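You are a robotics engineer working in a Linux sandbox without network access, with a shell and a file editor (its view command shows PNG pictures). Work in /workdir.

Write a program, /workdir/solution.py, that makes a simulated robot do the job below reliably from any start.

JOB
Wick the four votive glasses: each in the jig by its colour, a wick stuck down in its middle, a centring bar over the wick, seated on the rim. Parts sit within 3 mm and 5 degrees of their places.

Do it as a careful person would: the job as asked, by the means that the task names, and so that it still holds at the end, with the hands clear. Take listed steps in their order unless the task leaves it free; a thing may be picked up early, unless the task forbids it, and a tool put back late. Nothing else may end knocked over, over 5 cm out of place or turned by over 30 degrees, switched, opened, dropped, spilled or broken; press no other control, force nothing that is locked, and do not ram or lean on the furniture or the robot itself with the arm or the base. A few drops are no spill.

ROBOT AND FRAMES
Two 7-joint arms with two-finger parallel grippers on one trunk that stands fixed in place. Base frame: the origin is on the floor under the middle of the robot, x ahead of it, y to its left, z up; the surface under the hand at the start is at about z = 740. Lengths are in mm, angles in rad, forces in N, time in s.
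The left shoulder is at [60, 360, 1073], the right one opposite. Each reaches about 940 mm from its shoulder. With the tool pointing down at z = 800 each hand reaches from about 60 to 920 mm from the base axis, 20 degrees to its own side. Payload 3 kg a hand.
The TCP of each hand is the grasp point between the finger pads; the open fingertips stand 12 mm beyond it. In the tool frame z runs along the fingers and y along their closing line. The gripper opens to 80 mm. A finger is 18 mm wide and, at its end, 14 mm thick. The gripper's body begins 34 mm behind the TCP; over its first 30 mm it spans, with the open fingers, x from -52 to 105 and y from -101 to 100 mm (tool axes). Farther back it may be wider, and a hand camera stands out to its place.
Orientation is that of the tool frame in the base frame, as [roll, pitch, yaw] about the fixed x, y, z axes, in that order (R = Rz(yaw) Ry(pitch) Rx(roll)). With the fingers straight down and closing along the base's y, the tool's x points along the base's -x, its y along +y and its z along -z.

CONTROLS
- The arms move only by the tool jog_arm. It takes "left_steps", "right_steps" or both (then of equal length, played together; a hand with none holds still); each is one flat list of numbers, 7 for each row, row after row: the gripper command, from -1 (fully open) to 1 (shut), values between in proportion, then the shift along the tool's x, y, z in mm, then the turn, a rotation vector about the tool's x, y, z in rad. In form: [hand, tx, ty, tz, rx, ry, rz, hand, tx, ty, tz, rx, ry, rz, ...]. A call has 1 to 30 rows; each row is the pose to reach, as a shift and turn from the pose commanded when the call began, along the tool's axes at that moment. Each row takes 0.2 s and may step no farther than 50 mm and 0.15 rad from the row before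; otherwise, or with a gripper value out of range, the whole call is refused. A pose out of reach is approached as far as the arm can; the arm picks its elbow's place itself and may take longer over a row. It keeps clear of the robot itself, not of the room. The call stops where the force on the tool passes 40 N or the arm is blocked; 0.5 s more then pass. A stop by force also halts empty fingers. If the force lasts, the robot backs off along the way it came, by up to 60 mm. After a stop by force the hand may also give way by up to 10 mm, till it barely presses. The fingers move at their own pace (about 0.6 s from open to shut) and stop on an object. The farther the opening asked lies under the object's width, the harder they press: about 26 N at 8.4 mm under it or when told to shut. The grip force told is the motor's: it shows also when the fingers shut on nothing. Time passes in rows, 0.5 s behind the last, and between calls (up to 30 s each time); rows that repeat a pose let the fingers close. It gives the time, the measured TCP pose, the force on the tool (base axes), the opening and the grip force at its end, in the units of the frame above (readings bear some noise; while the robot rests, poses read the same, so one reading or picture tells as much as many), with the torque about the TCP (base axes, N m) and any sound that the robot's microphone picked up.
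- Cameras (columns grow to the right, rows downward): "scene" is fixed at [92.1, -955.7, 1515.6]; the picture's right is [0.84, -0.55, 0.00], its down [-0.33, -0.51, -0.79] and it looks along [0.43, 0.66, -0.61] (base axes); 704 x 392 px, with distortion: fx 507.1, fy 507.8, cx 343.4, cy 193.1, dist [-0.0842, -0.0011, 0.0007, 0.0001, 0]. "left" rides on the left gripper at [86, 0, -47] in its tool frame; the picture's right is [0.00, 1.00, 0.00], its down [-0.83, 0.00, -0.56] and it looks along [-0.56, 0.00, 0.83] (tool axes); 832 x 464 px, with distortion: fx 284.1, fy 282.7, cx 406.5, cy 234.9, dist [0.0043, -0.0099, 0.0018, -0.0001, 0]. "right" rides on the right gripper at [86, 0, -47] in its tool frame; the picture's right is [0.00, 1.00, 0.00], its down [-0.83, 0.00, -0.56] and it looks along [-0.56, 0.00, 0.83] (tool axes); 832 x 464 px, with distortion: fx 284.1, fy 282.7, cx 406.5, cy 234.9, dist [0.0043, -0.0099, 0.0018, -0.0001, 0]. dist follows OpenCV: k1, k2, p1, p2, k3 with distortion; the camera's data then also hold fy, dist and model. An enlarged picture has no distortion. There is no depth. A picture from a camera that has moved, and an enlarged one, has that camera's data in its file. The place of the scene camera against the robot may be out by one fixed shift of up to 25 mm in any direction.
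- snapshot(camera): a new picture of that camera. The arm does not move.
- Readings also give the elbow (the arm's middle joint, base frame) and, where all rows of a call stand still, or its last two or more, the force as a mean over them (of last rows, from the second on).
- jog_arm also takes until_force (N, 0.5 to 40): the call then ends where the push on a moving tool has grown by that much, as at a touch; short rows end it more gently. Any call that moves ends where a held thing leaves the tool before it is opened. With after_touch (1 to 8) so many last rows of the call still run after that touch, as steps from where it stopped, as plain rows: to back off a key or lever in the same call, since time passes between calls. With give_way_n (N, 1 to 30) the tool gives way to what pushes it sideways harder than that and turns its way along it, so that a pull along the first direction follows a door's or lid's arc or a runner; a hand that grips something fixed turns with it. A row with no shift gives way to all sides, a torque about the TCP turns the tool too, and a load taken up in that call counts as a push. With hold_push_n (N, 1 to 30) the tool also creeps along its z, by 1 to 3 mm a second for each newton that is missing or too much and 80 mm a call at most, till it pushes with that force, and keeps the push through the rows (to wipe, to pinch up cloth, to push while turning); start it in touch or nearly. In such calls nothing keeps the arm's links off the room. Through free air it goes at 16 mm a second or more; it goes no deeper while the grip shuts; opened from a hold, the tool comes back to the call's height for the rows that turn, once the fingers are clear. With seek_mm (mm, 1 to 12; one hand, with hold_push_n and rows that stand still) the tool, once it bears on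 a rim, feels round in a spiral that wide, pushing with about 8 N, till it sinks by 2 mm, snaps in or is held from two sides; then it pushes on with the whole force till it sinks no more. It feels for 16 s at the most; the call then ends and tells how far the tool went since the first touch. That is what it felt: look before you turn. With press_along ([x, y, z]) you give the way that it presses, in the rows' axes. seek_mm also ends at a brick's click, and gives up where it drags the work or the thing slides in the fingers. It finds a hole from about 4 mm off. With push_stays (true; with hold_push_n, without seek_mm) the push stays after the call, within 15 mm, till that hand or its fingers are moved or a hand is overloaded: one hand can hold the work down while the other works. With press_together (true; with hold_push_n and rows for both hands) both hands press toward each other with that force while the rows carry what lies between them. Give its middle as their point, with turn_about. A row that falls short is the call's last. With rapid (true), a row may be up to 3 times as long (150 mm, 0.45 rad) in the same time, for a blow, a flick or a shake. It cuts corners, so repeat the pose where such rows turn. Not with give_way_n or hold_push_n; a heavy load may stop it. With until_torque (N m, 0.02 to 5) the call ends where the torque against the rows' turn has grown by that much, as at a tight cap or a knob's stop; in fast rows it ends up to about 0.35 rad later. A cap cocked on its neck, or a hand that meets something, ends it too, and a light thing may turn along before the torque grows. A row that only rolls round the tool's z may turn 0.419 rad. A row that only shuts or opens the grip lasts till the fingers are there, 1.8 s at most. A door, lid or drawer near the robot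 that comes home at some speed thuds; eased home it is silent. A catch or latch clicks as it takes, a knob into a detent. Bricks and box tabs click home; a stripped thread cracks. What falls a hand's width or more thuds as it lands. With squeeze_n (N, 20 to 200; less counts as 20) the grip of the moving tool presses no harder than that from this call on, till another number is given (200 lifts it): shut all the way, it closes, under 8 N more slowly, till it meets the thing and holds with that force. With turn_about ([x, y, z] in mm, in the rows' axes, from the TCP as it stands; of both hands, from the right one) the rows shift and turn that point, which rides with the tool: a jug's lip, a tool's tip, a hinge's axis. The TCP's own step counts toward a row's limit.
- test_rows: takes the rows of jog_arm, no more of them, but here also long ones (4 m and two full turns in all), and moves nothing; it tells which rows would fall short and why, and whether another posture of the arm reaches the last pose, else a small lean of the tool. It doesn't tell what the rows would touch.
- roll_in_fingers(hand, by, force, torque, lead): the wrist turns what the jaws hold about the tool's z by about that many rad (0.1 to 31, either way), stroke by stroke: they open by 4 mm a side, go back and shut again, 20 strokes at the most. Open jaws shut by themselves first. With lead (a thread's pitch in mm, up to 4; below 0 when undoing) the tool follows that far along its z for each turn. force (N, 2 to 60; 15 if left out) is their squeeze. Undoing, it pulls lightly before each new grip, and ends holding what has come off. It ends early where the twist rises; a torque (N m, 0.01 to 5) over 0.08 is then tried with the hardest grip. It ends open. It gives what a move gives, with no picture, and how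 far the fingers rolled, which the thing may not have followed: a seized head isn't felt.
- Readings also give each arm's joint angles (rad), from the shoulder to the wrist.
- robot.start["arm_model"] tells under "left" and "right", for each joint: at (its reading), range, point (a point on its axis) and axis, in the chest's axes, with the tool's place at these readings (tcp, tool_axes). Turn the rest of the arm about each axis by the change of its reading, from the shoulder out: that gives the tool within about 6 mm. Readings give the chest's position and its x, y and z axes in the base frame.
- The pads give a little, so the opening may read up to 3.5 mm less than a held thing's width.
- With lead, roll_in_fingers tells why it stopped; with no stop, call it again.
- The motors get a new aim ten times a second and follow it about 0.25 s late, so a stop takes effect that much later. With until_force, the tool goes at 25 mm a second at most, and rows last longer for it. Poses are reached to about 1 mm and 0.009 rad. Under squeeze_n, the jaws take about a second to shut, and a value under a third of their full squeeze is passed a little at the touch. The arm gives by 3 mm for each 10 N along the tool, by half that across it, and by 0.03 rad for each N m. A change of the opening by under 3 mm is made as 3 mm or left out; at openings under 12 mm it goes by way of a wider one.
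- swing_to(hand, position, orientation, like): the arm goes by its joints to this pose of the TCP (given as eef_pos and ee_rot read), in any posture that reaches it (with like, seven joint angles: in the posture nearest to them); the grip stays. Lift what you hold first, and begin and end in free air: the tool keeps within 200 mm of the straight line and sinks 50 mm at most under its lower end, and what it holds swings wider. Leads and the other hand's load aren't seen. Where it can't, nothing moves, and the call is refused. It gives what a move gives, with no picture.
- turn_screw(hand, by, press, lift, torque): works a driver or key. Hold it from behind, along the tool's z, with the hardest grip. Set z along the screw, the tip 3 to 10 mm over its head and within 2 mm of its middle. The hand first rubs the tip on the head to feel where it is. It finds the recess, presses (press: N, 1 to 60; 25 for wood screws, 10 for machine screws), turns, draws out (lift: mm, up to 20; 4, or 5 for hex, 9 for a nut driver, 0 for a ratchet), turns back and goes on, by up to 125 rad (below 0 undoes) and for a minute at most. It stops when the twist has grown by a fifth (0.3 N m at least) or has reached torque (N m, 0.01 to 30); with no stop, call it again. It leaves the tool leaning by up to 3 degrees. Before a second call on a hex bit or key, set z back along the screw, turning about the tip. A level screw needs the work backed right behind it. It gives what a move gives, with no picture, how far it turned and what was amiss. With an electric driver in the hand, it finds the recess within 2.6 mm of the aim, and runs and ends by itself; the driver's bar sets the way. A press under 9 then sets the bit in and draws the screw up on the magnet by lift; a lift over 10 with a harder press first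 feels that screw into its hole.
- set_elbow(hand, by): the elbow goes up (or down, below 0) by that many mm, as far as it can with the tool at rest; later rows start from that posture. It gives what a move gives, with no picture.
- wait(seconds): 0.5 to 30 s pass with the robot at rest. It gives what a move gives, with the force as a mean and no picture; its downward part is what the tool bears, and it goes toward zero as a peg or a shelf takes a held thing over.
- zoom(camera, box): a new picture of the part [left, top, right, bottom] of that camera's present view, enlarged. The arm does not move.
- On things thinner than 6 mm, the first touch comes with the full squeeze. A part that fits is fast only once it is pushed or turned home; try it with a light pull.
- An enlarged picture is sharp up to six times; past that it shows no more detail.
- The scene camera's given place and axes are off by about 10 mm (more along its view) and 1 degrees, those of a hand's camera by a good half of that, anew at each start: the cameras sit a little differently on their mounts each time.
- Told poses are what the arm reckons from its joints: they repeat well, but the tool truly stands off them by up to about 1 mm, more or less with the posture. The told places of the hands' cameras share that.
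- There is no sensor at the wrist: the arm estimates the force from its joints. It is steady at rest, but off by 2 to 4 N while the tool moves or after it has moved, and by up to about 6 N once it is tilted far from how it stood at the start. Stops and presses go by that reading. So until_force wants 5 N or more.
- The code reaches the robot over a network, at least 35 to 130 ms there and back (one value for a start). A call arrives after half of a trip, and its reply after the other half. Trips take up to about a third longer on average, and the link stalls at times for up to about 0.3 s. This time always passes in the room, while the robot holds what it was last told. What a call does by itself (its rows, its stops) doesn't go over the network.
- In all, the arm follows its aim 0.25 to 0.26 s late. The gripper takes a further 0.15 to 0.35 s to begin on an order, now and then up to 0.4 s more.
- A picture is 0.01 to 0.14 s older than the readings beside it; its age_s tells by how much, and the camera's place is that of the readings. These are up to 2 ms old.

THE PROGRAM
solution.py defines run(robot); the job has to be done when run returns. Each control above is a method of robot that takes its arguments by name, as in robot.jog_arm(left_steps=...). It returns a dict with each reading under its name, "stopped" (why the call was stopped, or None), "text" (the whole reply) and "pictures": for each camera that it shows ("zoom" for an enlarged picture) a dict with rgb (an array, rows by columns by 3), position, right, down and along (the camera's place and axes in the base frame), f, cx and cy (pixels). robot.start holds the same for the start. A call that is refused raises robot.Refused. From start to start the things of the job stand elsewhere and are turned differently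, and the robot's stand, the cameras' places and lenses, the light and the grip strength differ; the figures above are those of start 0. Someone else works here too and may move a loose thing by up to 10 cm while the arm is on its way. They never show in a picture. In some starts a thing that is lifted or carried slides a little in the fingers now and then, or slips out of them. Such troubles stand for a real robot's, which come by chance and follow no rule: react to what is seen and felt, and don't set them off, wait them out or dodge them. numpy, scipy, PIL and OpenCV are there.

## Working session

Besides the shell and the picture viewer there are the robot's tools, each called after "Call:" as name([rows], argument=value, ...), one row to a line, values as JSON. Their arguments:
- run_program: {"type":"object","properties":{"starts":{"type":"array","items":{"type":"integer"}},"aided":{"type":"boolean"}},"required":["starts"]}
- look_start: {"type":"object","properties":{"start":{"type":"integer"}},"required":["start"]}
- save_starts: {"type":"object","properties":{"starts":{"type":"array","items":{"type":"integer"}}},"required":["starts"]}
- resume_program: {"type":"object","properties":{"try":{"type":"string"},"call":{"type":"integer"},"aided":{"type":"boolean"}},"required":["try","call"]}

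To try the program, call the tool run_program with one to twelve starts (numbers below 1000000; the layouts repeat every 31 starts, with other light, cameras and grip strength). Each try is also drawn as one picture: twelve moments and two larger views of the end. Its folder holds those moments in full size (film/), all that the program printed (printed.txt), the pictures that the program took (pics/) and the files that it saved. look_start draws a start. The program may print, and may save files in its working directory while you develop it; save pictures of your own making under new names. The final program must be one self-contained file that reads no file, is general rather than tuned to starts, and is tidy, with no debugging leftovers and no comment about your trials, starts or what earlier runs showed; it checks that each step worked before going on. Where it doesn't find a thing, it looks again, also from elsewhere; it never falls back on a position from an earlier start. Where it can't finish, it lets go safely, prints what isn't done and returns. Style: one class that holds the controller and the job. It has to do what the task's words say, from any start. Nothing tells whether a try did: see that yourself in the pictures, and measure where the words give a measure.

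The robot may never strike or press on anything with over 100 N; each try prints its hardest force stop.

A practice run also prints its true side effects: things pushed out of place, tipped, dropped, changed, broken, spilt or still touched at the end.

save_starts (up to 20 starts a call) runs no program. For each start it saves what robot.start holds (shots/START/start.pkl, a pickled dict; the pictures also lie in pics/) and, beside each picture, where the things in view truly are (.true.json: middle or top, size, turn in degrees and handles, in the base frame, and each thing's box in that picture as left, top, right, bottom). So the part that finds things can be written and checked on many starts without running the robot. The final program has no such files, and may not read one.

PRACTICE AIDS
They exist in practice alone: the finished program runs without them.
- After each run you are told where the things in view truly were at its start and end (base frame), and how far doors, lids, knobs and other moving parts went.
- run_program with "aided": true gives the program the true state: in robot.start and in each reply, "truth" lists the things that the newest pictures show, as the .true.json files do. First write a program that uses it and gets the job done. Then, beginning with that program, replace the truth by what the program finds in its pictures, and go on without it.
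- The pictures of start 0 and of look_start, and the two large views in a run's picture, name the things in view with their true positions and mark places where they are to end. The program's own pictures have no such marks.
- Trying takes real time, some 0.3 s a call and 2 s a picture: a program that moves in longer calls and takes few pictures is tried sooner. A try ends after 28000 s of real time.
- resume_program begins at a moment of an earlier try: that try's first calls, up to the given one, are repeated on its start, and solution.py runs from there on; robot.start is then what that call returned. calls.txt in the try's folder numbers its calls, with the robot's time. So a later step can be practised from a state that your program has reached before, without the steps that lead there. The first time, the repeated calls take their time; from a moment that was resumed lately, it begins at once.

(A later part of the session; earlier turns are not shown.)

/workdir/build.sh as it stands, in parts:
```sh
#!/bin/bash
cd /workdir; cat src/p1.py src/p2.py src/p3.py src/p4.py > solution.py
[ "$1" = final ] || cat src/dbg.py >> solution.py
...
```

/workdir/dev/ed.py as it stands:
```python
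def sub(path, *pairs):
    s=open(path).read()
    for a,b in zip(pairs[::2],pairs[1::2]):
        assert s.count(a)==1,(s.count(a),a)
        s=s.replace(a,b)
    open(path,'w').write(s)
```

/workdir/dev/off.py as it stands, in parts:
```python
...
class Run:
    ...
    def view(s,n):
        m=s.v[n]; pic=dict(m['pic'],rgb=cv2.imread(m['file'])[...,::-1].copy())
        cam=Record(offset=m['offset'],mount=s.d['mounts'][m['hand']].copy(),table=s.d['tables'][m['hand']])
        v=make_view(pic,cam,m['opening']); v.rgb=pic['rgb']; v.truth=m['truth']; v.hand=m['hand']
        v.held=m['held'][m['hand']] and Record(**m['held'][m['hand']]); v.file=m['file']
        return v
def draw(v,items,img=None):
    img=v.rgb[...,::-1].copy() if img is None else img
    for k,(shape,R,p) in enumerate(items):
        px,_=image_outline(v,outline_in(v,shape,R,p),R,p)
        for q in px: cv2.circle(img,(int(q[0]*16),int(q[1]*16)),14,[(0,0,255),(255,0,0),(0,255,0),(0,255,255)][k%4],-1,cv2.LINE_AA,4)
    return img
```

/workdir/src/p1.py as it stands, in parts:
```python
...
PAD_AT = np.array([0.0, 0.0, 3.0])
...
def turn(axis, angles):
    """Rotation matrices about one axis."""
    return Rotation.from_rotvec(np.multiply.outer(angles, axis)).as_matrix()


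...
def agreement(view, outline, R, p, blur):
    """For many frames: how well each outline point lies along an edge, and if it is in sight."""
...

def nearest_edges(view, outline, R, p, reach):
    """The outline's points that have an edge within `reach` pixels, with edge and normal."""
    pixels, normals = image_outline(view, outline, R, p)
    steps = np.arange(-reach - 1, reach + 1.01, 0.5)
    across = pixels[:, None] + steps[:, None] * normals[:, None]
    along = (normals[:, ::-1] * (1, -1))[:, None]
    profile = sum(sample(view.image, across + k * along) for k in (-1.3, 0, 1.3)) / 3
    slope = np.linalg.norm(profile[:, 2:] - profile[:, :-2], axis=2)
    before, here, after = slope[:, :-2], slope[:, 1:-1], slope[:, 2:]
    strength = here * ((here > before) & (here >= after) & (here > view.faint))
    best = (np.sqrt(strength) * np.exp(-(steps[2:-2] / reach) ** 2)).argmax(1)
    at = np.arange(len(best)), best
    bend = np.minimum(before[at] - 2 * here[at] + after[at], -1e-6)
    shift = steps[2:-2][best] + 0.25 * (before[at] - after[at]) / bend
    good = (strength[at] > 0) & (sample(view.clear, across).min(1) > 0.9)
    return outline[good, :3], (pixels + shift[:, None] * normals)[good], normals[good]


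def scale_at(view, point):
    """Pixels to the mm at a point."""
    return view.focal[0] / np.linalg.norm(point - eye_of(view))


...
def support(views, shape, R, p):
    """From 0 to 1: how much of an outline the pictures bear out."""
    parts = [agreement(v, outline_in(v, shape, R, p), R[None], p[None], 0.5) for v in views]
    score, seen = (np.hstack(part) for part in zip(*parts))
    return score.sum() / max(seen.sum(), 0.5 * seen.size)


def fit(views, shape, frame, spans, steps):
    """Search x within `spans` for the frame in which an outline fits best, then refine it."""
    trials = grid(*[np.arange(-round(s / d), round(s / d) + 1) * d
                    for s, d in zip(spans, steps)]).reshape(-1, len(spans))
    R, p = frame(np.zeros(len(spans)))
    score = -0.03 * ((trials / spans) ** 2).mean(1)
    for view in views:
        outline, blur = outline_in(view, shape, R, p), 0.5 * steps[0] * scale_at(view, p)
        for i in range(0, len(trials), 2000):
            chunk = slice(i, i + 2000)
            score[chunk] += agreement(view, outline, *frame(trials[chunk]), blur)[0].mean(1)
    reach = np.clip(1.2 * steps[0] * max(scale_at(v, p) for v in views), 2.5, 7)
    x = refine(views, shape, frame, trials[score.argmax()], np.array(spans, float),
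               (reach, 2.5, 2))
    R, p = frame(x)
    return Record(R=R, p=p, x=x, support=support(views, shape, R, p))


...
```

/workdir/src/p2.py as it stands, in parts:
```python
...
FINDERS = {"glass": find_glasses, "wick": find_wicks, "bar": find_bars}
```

View /workdir/dev/t.jpg

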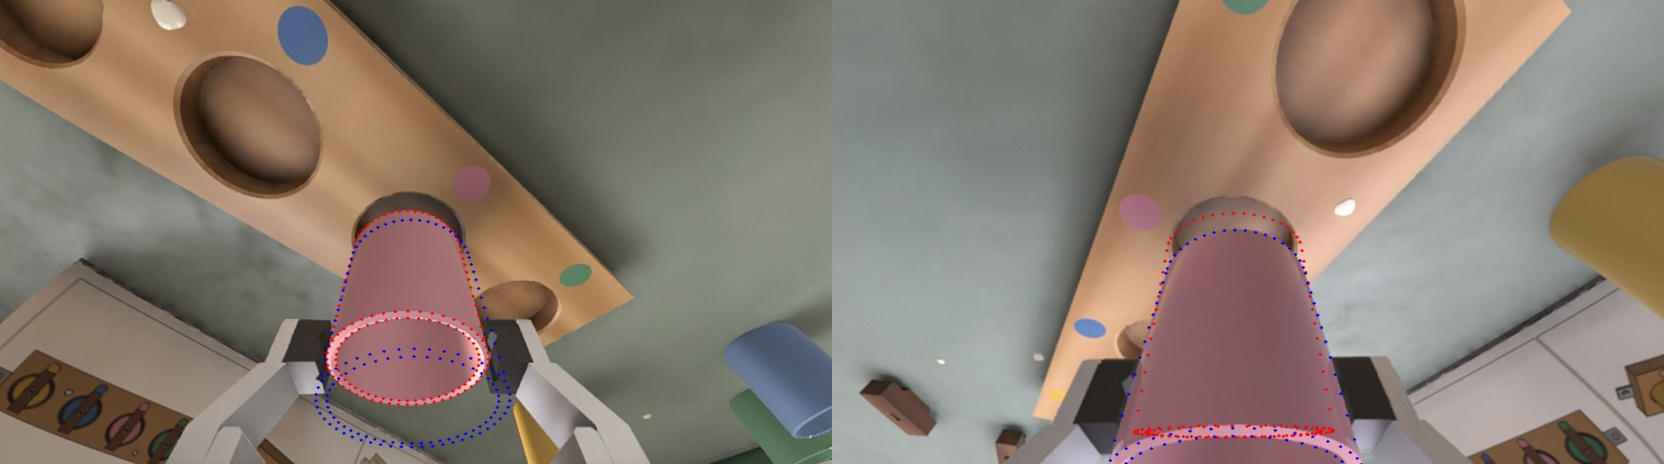

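```bash
cd /workdir && cat > /tmp/e.py <<'E'
exec(open('/workdir/dev/ed.py').read())
sub('src/p1.py',
'''            score[chunk] += agreement(view, outline, *frame(trials[chunk]), blur)[0].mean(1)
''','''            score[chunk] += mean_in_sight(*agreement(view, outline, *frame(trials[chunk]), blur))
''',
'''    score, seen = (np.hstack(part) for part in zip(*parts))
    return score.sum() / max(seen.sum(), 0.5 * seen.size)
''','''    return mean_in_sight(*(np.hstack(part) for part in zip(*parts)))[0]
''',
'''def nearest_edges(''','''def mean_in_sight(scores, seen):
    return scores.sum(1) / np.maximum(seen.sum(1), 0.5 * seen.shape[1])


def nearest_edges(''')
E
python3 /tmp/e.py; cat > dev/t_held.py <<'E'
exec(open('/workdir/dev/off.py').read())
import re
kind=sys.argv[1]
runs=[(int(m[1]),int(m[2])) for d in sorted(glob.glob('runs/0*')) if (m:=re.match(r'runs/(\d+)_start(\d+)',d)) and int(m[1]) in map(int,sys.argv[2:])]
rng=np.random.default_rng(0)
for n,s in runs:
    r=Run(n,s)
    for k in [k for k,m in r.v.items() if m['held'][m['hand']] and m['held'][m['hand']]['kind']==kind][:2]:
        v=r.view(k); T=min([t for t in v.truth if kind in t['name']],key=lambda t:np.linalg.norm(t['centre']-v.p)); out=f'{s} {k} tilt{T["tilt"]} '
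        for slide in ((0,0,0),(0,0,5),(2,0,11)):
            held=Record(**vars(v.held)); held.p=held.p-slide
            def frame(x):
                swing = turn((0, 1, 0), x[..., 2])
                p = PAD_AT + swing @ (held.p - PAD_AT) + x[..., [0, 3, 1]]
                return v.R @ swing @ held.R, v.p + p @ v.R.T
            out+='|'
            for spans,steps in (((0.1, 0.1, 0.4, 2), (1, 1, 0.012, 1)),((0.1, 16, 0.3, 2), (1, 2, 0.012, 1))):
                f=fit([v],pinched_wick_outline,frame,spans,steps)
                out+=f" z{f.x[1]:.1f} s{f.support:.2f} t{support([v],tab_outline,f.R,f.p):.2f} e{np.linalg.norm((f.p-T['centre'])[:2]):.1f};"
        print(out,flush=True)
E
python3 dev/t_held.py wick 20
```

```text
400 106 tilt0 | z0.0 s0.80 t0.43 e0.6; z2.0 s0.81 t0.45 e0.9;| z0.0 s0.72 t0.39 e4.1; z7.1 s0.80 t0.45 e1.0;| z0.0 s0.57 t0.34 e9.0; z11.8 s0.78 t0.44 e0.2;
400 120 tilt0 | z0.0 s0.76 t0.38 e0.5; z3.5 s0.75 t0.43 e2.7;| z0.0 s0.68 t0.35 e3.7; z8.6 s0.75 t0.43 e2.8;| z0.0 s0.53 t0.36 e8.1; z14.0 s0.75 t0.42 e2.3;
401 132 tilt0 | z0.0 s0.80 t0.42 e1.6; z0.5 s0.79 t0.42 e1.7;| z0.0 s0.81 t0.38 e3.6; z2.5 s0.83 t0.41 e2.2;| z0.0 s0.62 t0.40 e7.3; z10.8 s0.80 t0.44 e1.6;
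401 146 tilt0 | z-0.0 s0.81 t0.46 e1.0; z-0.5 s0.80 t0.46 e0.6;| z0.0 s0.77 t0.39 e2.7; z4.3 s0.80 t0.45 e0.5;| z0.0 s0.66 t0.41 e6.5; z9.9 s0.83 t0.45 e0.6;
402 125 tilt0 | z0.0 s0.79 t0.45 e0.9; z0.6 s0.78 t0.47 e1.1;| z0.0 s0.78 t0.39 e3.7; z5.7 s0.78 t0.47 e1.2;| z0.0 s0.64 t0.38 e7.7; z11.1 s0.77 t0.49 e0.8;
402 139 tilt0 | z-0.0 s0.81 t0.49 e0.3; z-0.1 s0.81 t0.49 e0.4;| z0.0 s0.76 t0.39 e3.6; z4.7 s0.81 t0.49 e0.4;| z0.0 s0.66 t0.41 e7.9; z12.0 s0.81 t0.48 e1.1;
403 142 tilt0 | z0.0 s0.77 t0.41 e0.6; z2.9 s0.77 t0.45 e2.1;| z0.0 s0.72 t0.39 e4.2; z6.0 s0.79 t0.43 e0.7;| z0.0 s0.59 t0.38 e8.3; z12.6 s0.78 t0.46 e1.2;
403 156 tilt0 | z0.0 s0.76 t0.39 e1.0; z4.1 s0.76 t0.43 e2.9;| z0.0 s0.60 t0.39 e3.8; z9.0 s0.76 t0.43 e2.8;| z0.0 s0.51 t0.37 e7.9; z14.2 s0.75 t0.42 e2.3;
404 122 tilt0 | z0.0 s0.86 t0.36 e1.4; z7.6 s0.83 t0.49 e5.0;| z0.0 s0.74 t0.36 e4.3; z13.0 s0.84 t0.50 e5.2;| z0.0 s0.56 t0.38 e8.3; z18.4 s0.81 t0.49 e4.8;
404 136 tilt0 | z0.0 s0.79 t0.37 e1.3; z7.1 s0.83 t0.49 e5.0;| z-0.0 s0.64 t0.39 e3.2; z12.3 s0.83 t0.49 e5.1;| z0.0 s0.51 t0.33 e7.2; z17.7 s0.80 t0.49 e4.8;
406 138 tilt0 | z0.0 s0.77 t0.44 e0.9; z-1.9 s0.80 t0.44 e2.8;| z0.0 s0.80 t0.40 e5.2; z3.3 s0.80 t0.44 e2.7;| z0.0 s0.62 t0.31 e9.5; z10.0 s0.78 t0.45 e1.7;
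406 152 tilt0 | z0.0 s0.75 t0.50 e0.9; z0.0 s0.75 t0.50 e0.9;| z0.0 s0.79 t0.43 e5.1; z5.2 s0.75 t0.51 e0.7;| z0.0 s0.67 t0.45 e9.0; z11.1 s0.77 t0.53 e0.6;
407 164 tilt0 | z-0.0 s0.80 t0.60 e0.6; z-2.2 s0.82 t0.50 e2.1;| z0.0 s0.82 t0.47 e4.0; z2.7 s0.82 t0.50 e2.2;| z0.0 s0.79 t0.45 e8.1; z7.7 s0.80 t0.53 e2.8;
407 178 tilt0 | z-0.0 s0.82 t0.60 e0.4; z-3.5 s0.83 t0.52 e2.4;| z0.0 s0.81 t0.50 e3.4; z1.5 s0.83 t0.52 e2.4;| z0.0 s0.74 t0.46 e7.7; z6.7 s0.81 t0.49 e3.1;
408 139 tilt0 | z0.0 s0.82 t0.49 e0.8; z3.7 s0.82 t0.55 e2.8;| z0.0 s0.81 t0.42 e3.9; z8.8 s0.83 t0.55 e2.9;| z0.0 s0.64 t0.45 e7.0; z13.9 s0.80 t0.54 e2.2;
408 153 tilt0 | z0.0 s0.81 t0.58 e1.1; z1.9 s0.80 t0.59 e1.3;| z-0.0 s0.79 t0.53 e3.9; z7.2 s0.80 t0.59 e1.4;| z0.0 s0.64 t0.50 e7.9; z14.8 s0.83 t0.61 e2.6;
409 131 tilt0 | z0.0 s0.74 t0.45 e1.2; z0.0 s0.74 t0.45 e1.2;| z0.0 s0.82 t0.36 e4.0; z5.1 s0.74 t0.45 e1.2;| z0.0 s0.67 t0.37 e7.9; z7.9 s0.77 t0.39 e2.4;
409 145 tilt0 | z-0.0 s0.80 t0.54 e1.1; z-1.2 s0.80 t0.53 e0.9;| z0.0 s0.78 t0.50 e3.0; z4.2 s0.78 t0.47 e1.2;| z0.0 s0.66 t0.40 e7.6; z9.6 s0.80 t0.47 e1.2;
410 134 tilt0 | z0.0 s0.79 t0.41 e1.0; z2.8 s0.79 t0.42 e1.4;| z0.0 s0.72 t0.39 e4.5; z7.6 s0.79 t0.42 e1.2;| z-0.0 s0.53 t0.37 e8.6; z13.3 s0.77 t0.42 e1.1;
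410 148 tilt0 | z0.0 s0.74 t0.41 e0.5; z1.7 s0.69 t0.43 e1.7;| z0.0 s0.72 t0.38 e3.1; z6.8 s0.69 t0.43 e1.8;| z0.0 s0.58 t0.35 e7.5; z13.1 s0.73 t0.45 e2.3;
411 145 tilt0 | z-0.0 s0.82 t0.62 e1.0; z-4.4 s0.83 t0.48 e3.6;| z0.0 s0.83 t0.47 e4.1; z0.3 s0.83 t0.48 e3.8;| z0.0 s0.80 t0.42 e8.5; z5.1 s0.81 t0.49 e4.7;
411 159 tilt0 | z-0.0 s0.80 t0.64 e1.6; z-4.8 s0.81 t0.48 e4.7;| z0.0 s0.81 t0.47 e4.9; z0.2 s0.81 t0.48 e4.8;| z0.0 s0.79 t0.41 e9.4; z5.4 s0.81 t0.48 e5.4;
```

```bash
cd /workdir && cat > /tmp/a.py <<'E'
exec(open('/workdir/dev/off.py').read())
ims=[]
for s,n in ((404,122),(411,159)):
    r=Run(20,s); v=r.view(n); held=v.held
    im=draw(v,[(pinched_wick_outline,v.R@held.R,v.p+v.R@held.p)]); print(im.shape,r.v[n]['pic']['f'],held.p)
    ims.append(im)
h=max(i.shape[0] for i in ims)
cv2.imwrite('dev/t.jpg',np.hstack([cv2.copyMakeBorder(i,0,h-i.shape[0],0,0,0) for i in ims]))
E
python3 /tmp/a.py; grep -l "held.*wick" -r runs/*/log.txt | head -2; ls runs | awk -F_ '{print $1}' | uniq -c
```

```text
(461, 832, 3) 649.0 [ 0.05 -0.   77.2 ]
(461, 832, 3) 627.0 [ 0.54  0.   76.59]
runs/011_start0/log.txt
      1 003
      1 004
      3 005
      1 006
      1 007
      1 008
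      1 009
      1 011
      4 012
      1 013
      1 014
      1 015
      2 016
      2 017
     12 018
     12 019
     12 020
```

View /workdir/dev/t.jpg

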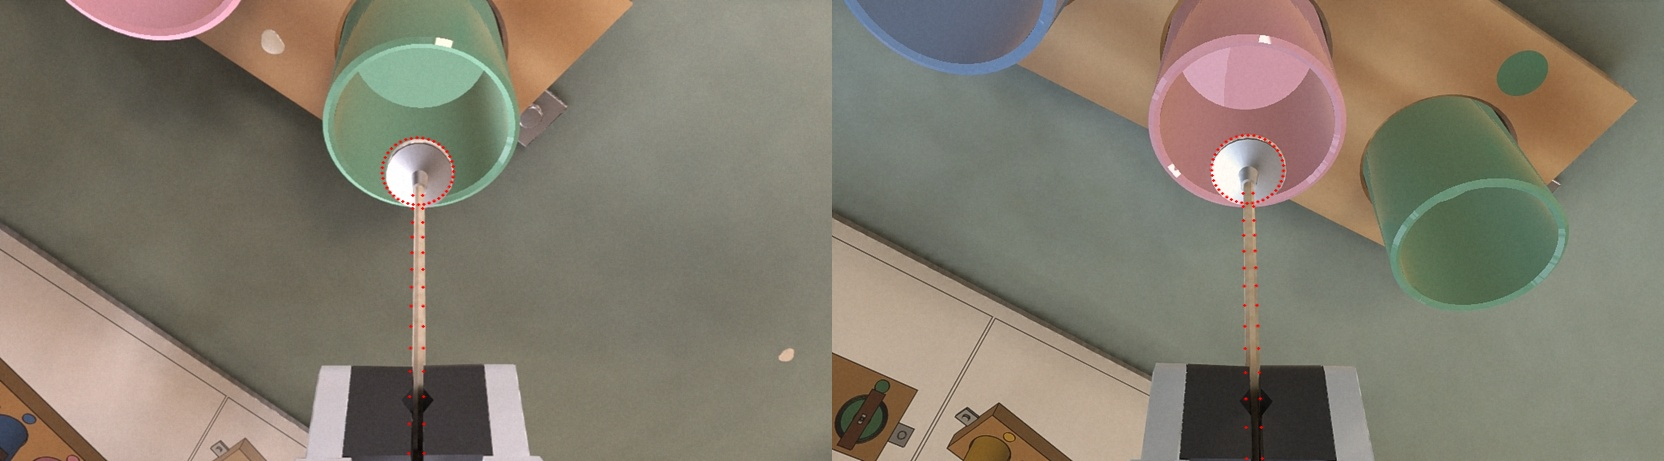

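```bash
cd /workdir && cat > dev/t_wick.py <<'E'
exec(open('/workdir/dev/off.py').read())
import re
runs=[(int(m[1]),int(m[2])) for d in sorted(glob.glob('runs/0*')) if (m:=re.match(r'runs/(\d+)_start(\d+)',d)) and int(m[1]) in map(int,sys.argv[1:])]
for n,s in runs:
    if s==405: continue
    r=Run(n,s); ks=sorted(r.v)[8:13]; out=f'{s} '
    for kind in FINDERS:
        T={tuple(t['centre'][:2]) for k in sorted(r.v)[:13] for t in r.v[k]['truth'] if kind in t['name']}; T=np.array(sorted(T))
        m=np.zeros(len(T)); c=np.zeros(len(T),int); false=[]
        for k in ks:
            v=r.view(k)
            for t in FINDERS[kind](v):
                d=np.linalg.norm(T-t.p[:2],axis=1); mer=t.merit*np.sqrt(scale_at(v,t.p))
                if d.min()<(30 if kind=='glass' else 12): m[d.argmin()]+=mer; c[d.argmin()]+=1
                else: false.append(f"{k}:{t.p[:2].round().astype(int)}{mer:.2f}")
        out+=f"| {kind} {m.min():.2f}/{c.min()} {' '.join(false)} "
    print(re.sub(' +',' ',out),flush=True)
E
python3 dev/t_wick.py 19 > /tmp/c19 & python3 dev/t_wick.py 20; wait; cat /tmp/c19; grep -m1 found runs/019_start320/log.txt
```

```text
400 | glass 0.82/2 36:[ 608 -188]0.14 | wick 1.74/4 36:[ 579 -160]0.45 43:[ 583 -215]0.40 45:[ 593 -128]0.33 45:[ 593 -128]0.32 | bar 1.82/4 33:[ 557 -213]0.24 36:[ 765 -494]0.23 40:[ 577 -187]0.23 45:[574 -97]0.23 45:[ 580 -182]0.22 
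401 | glass 1.22/3 35:[ 650 -227]0.13 42:[653 -88]0.13 | wick 1.73/4 35:[551 448]0.40 39:[ 922 -374]0.31 44:[702 -8]0.28 | bar 1.55/4 32:[609 -19]0.36 32:[ 608 -249]0.25 32:[ 608 -196]0.25 35:[1004 -187]0.20 
402 | glass 1.14/2 39:[ 896 -835]0.07 42:[ 612 -138]0.11 | wick 1.33/3 32:[ 590 -173]0.38 35:[ 580 -262]0.46 35:[ 581 -262]0.46 35:[ 581 -262]0.46 42:[ 581 -232]0.41 42:[ 581 -144]0.45 42:[ 579 -318]0.52 42:[ 642 -355]0.42 42:[ 641 -355]0.42 44:[ 591 -229]0.38 44:[ 589 -318]0.35 44:[ 589 -232]0.37 | bar 2.31/4 32:[ 563 -306]0.26 32:[ 563 -253]0.25 32:[ 562 -221]0.25 32:[ 563 -281]0.25 39:[ 708 -584]0.22 39:[ 561 -455]0.22 44:[ 571 -198]0.28 44:[ 566 -212]0.23 44:[ 575 -341]0.28 
403 | glass 0.80/2 | wick 0.49/1 35:[ 577 -227]0.38 39:[ 588 -587]0.33 42:[ 577 -196]0.34 44:[ 587 -282]0.37 | bar 0.89/3 32:[ 561 -334]0.26 32:[ 556 -298]0.27 32:[ 556 -350]0.25 32:[ 554 -275]0.30 32:[ 560 -252]0.26 32:[ 561 -364]0.23 32:[ 559 -234]0.26 32:[ 556 -199]0.23 35:[599 -93]0.23 39:[ 556 -260]0.24 
404 | glass 0.94/3 36:[ 605 -203]0.09 43:[ 611 -133]0.10 | wick 1.95/4 33:[865 93]0.32 33:[ 776 -300]0.29 36:[ 578 -264]0.39 36:[867 97]0.38 40:[ 623 -586]0.32 43:[ 581 -143]0.33 | bar 1.57/3 40:[ 634 -604]0.22 
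406 | glass 1.24/3 43:[653 -91]0.12 45:[631 -93]0.10 | wick 2.17/4 36:[549 449]0.42 43:[630 -88]0.42 43:[ 629 -266]0.40 43:[ 628 -177]0.35 | bar 2.25/4 33:[ 609 -606]0.22 33:[ 650 -513]0.25 33:[ 604 -257]0.23 33:[ 604 -232]0.24 40:[ 612 -284]0.29 40:[ 612 -236]0.29 40:[ 612 -210]0.28 40:[ 612 -191]0.27 40:[ 617 -150]0.24 45:[ 610 -296]0.29 
407 | glass 0.92/2 | wick 1.68/4 35:[554 450]0.36 42:[635 -91]0.41 42:[ 631 -266]0.41 42:[ 634 -180]0.38 | bar 2.17/4 32:[609 -19]0.33 39:[ 626 -238]0.28 44:[ 625 -290]0.28 44:[ 614 -251]0.25 44:[ 613 -228]0.24 44:[ 614 -198]0.25 
408 | glass 0.86/2 35:[ 607 -229]0.14 35:[ 607 -155]0.11 42:[ 615 -166]0.10 44:[593 -97]0.12 | wick 1.74/3 35:[ 581 -209]0.41 39:[ 783 -337]0.33 42:[ 580 -178]0.39 42:[ 582 -266]0.52 42:[ 646 -302]0.39 42:[ 643 -303]0.41 42:[ 583 -179]0.38 44:[ 593 -181]0.33 | bar 1.08/2 32:[558 -19]0.36 32:[ 558 -142]0.27 32:[ 558 -177]0.27 32:[ 558 -130]0.29 32:[ 557 -204]0.26 32:[ 557 -220]0.26 39:[ 559 -192]0.25 39:[ 524 -468]0.24 44:[ 561 -204]0.25 44:[ 562 -162]0.25 44:[ 562 -229]0.25 44:[ 562 -127]0.25 
409 | glass 1.13/3 32:[562 -2]0.13 32:[540 73]0.10 42:[ 611 -178]0.11 44:[ 589 -181]0.11 | wick 2.17/4 35:[ 576 -316]0.48 39:[ 795 -397]0.31 42:[ 581 -195]0.37 42:[ 579 -372]0.44 44:[ 589 -108]0.43 44:[ 590 -283]0.34 | bar 1.54/3 32:[ 556 -358]0.23 32:[ 558 -367]0.25 32:[ 556 -330]0.24 32:[ 556 -297]0.24 32:[ 673 -607]0.22 32:[ 556 -285]0.23 32:[ 556 -258]0.22 39:[ 670 -619]0.20 42:[ 616 -677]0.24 44:[ 891 -348]0.22 44:[ 558 -391]0.25 
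410 | glass 1.28/3 42:[ 611 -135]0.12 | wick 2.22/4 35:[ 577 -263]0.39 | bar 1.92/3 32:[ 557 -215]0.23 32:[ 558 -302]0.21 32:[ 557 -246]0.23 32:[ 558 -270]0.20 32:[ 558 -314]0.19 35:[ 879 -570]0.15 44:[ 883 -570]0.22 
411 | glass 1.05/3 | wick 2.00/4 40:[ 572 -642]0.33 45:[746 -21]0.31 | bar 1.74/3 33:[ 684 -599]0.20 33:[ 750 -593]0.20 33:[657 -69]0.26 33:[ 657 -303]0.18 36:[ 853 -522]0.19 36:[ 846 -490]0.19 36:[ 755 -347]0.18 45:[ 661 -256]0.23 45:[ 582 -660]0.25 
24 | glass 1.51/4 32:[590 29]0.13 35:[ 700 -362]0.11 | wick 1.05/2 39:[ 718 -118]0.36 39:[ 879 -256]0.30 39:[702 -74]0.39 42:[ 683 -336]0.38 42:[ 682 -157]0.46 42:[ 683 -247]0.40 42:[ 732 -123]0.35 42:[785 21]0.29 44:[ 693 -158]0.43 44:[ 715 -480]0.36 44:[ 741 -121]0.39 44:[ 692 -158]0.43 | bar 0.92/2 32:[ 663 -401]0.21 32:[ 670 -431]0.20 32:[ 662 -370]0.22 32:[ 661 -167]0.27 32:[ 662 -346]0.20 32:[ 671 -309]0.22 32:[ 738 -692]0.16 35:[ 762 -445]0.18 35:[ 856 -552]0.20 35:[ 661 -335]0.18 39:[ 664 -733]0.23 39:[ 659 -345]0.23 42:[ 981 -157]0.22 42:[ 664 -298]0.23 44:[ 658 -438]0.33 44:[ 671 -344]0.29 44:[ 670 -297]0.26 44:[ 657 -265]0.22 
311 | glass 1.21/3 35:[ 613 -272]0.15 42:[ 611 -134]0.16 | wick 1.27/3 32:[839 -31]0.33 35:[ 586 -261]0.48 35:[ 584 -175]0.42 39:[ 625 -585]0.43 42:[ 577 -230]0.42 42:[ 580 -143]0.43 42:[ 579 -318]0.49 42:[ 644 -353]0.39 42:[ 639 -355]0.44 44:[ 588 -231]0.34 44:[ 588 -319]0.39 | bar 1.57/4 32:[ 563 -240]0.26 32:[ 566 -203]0.29 32:[ 563 -268]0.25 32:[ 564 -294]0.29 32:[ 568 -319]0.25 39:[ 558 -249]0.25 39:[ 575 -288]0.27 44:[926 -12]0.22 44:[ 563 -216]0.28 44:[ 565 -195]0.27 44:[ 556 -248]0.26 44:[ 559 -280]0.26 
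312 | glass 1.41/3 32:[ 582 -330]0.13 42:[ 613 -181]0.15 | wick 2.04/4 42:[ 582 -195]0.42 42:[ 578 -371]0.46 44:[ 591 -632]0.42 44:[ 591 -632]0.42 | bar 1.21/3 32:[ 702 -680]0.19 32:[ 555 -273]0.21 32:[ 554 -298]0.21 39:[ 693 -639]0.26 42:[ 614 -635]0.30 42:[ 510 -113]0.23 44:[ 568 -248]0.28 44:[ 558 -269]0.25 44:[ 559 -214]0.27 44:[ 563 -291]0.25 44:[ 559 -201]0.25 44:[ 563 -319]0.24 
313 | glass 1.14/3 40:[ 924 -784]0.08 45:[638 -99]0.10 | wick 2.33/4 36:[543 448]0.39 43:[637 -91]0.44 43:[ 632 -266]0.38 | bar 2.27/4 33:[ 661 -507]0.22 33:[ 621 -595]0.23 33:[ 612 -253]0.23 33:[ 612 -263]0.21 40:[ 613 -241]0.27 40:[ 613 -196]0.26 40:[ 613 -216]0.25 45:[ 614 -298]0.27 
314 | glass 0.99/2 | wick 0.74/2 43:[631 -93]0.43 43:[ 631 -268]0.40 45:[ 642 -181]0.32 45:[ 642 -181]0.32 | bar 2.43/4 33:[ 612 -252]0.27 33:[ 612 -267]0.25 33:[ 611 -230]0.26 33:[ 611 -202]0.26 33:[ 507 -388]0.25 33:[ 603 -430]0.22 36:[ 625 -158]0.22 36:[ 788 -439]0.21 36:[624 -73]0.24 40:[ 627 -239]0.28 40:[ 614 -216]0.25 40:[ 614 -194]0.25 43:[680 12]0.19 43:[ 605 -461]0.26 45:[ 624 -291]0.22 
318 | glass 1.22/3 39:[ 980 -835]0.08 42:[ 699 -139]0.12 | wick 2.77/5 35:[ 746 -384]0.33 35:[ 746 -385]0.33 39:[ 576 -643]0.35 42:[ 683 -231]0.39 44:[743 -22]0.28 | bar 2.05/4 32:[ 659 -314]0.27 32:[ 659 -305]0.27 32:[ 659 -267]0.27 32:[ 659 -248]0.25 32:[ 659 -227]0.25 32:[659 -67]0.32 32:[ 666 -345]0.23 35:[ 855 -488]0.23 39:[ 660 -336]0.32 39:[ 660 -290]0.30 39:[ 660 -258]0.28 39:[ 660 -245]0.27 39:[ 660 -221]0.26 44:[ 720 -362]0.26 44:[ 660 -346]0.28 44:[ 660 -281]0.23 
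319 | glass 0.79/3 42:[652 -88]0.13 44:[631 -90]0.12 | wick 2.53/5 35:[545 449]0.40 35:[551 449]0.38 42:[629 -90]0.33 | bar 1.86/4 35:[624 -71]0.21 39:[ 606 -284]0.26 39:[ 608 -232]0.26 39:[ 609 -214]0.26 39:[ 610 -190]0.25 42:[ 595 -574]0.26 44:[ 609 -296]0.24 44:[ 567 -495]0.23 
320 | glass 1.06/2 35:[ 608 -229]0.10 42:[613 -92]0.13 | wick 1.40/3 35:[ 582 -211]0.43 42:[ 582 -181]0.38 42:[580 -91]0.41 42:[ 581 -269]0.46 42:[ 787 -518]0.41 42:[ 646 -302]0.39 42:[ 547 -411]0.43 42:[ 643 -303]0.40 42:[ 787 -518]0.41 42:[ 582 -181]0.37 44:[ 796 -520]0.40 44:[653 -94]0.33 44:[ 796 -520]0.40 | bar 2.05/4 32:[ 562 -172]0.24 32:[ 529 -370]0.22 32:[ 563 -248]0.23 32:[ 563 -197]0.23 32:[ 563 -214]0.22 39:[ 569 -153]0.27 39:[ 558 -202]0.25 39:[ 557 -285]0.25 42:[ 540 -394]0.26 44:[ 566 -172]0.24 44:[ 570 -149]0.28 44:[ 562 -196]0.25 
321 | glass 0.89/2 36:[ 606 -232]0.13 45:[594 -98]0.09 | wick 2.96/6 33:[ 588 -208]0.35 33:[ 588 -207]0.35 36:[ 580 -210]0.36 36:[ 577 -212]0.38 40:[ 629 -552]0.33 43:[ 582 -266]0.49 43:[ 647 -303]0.40 43:[ 643 -304]0.38 43:[ 557 -312]0.39 | bar 1.96/3 
323 | glass 0.87/3 35:[ 610 -273]0.11 | wick 1.94/4 35:[ 581 -262]0.46 42:[ 580 -142]0.42 42:[ 580 -317]0.49 42:[ 641 -353]0.41 42:[ 640 -354]0.42 42:[ 581 -231]0.38 42:[ 580 -142]0.42 44:[ 589 -230]0.34 44:[ 590 -317]0.37 | bar 1.63/3 32:[ 563 -250]0.27 32:[ 562 -270]0.25 39:[ 576 -287]0.29 44:[ 576 -337]0.23 
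336 | glass 1.02/2 | wick 1.45/3 42:[ 579 -422]0.44 44:[ 590 -335]0.44 44:[ 404 -584]0.47 | bar 1.11/2 32:[ 561 -377]0.23 32:[ 555 -354]0.23 32:[ 561 -404]0.24 32:[ 556 -325]0.24 32:[ 562 -292]0.23 32:[ 559 -413]0.24 42:[ 617 -657]0.30 44:[ 576 -437]0.27 
339 | glass 1.30/3 42:[657 -92]0.12 | wick 2.01/4 32:[ 619 -506]0.32 35:[548 449]0.44 42:[634 -90]0.45 42:[ 633 -266]0.41 42:[ 745 -631]0.38 42:[ 567 -519]0.42 44:[ 750 -631]0.33 44:[709 -10]0.31 | bar 1.96/4 32:[ 607 -256]0.27 32:[ 607 -231]0.27 32:[ 607 -274]0.24 32:[ 607 -200]0.26 32:[ 607 -180]0.26 35:[ 850 -464]0.22 39:[ 613 -285]0.30 39:[ 612 -238]0.29 39:[ 612 -221]0.28 39:[ 613 -188]0.29 42:[ 765 -635]0.25 44:[ 627 -293]0.32 44:[ 612 -224]0.30 44:[ 612 -247]0.29 44:[ 612 -207]0.27 44:[ 612 -179]0.26 
[44 62.3s r126] found bar[ 535.76 -383.36  740.  ]3.06 bar[ 824.36 -521.17  740.  ]2.49 bar[ 470.26 -510.27  740.  ]2.34 bar[ 752.58 -559.22  740.  ]2.05 yellowglass[723.01 -31.95 740.  ]2.32 greenglass[685.31 162.14 740.  ]1.40 blueglass[489.5  228.16 740.  ]1.24 pinkglass[469.6 112.6 740. ]1.06 wick[ 740.53 -387.08  744.  ]3.05 wick[ 635.71 -412.57  744.  ]2.17 wick[ 688.09 -399.78  744.  ]2.02 wick[ 786.91 -517.56  744.  ]1.62
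```

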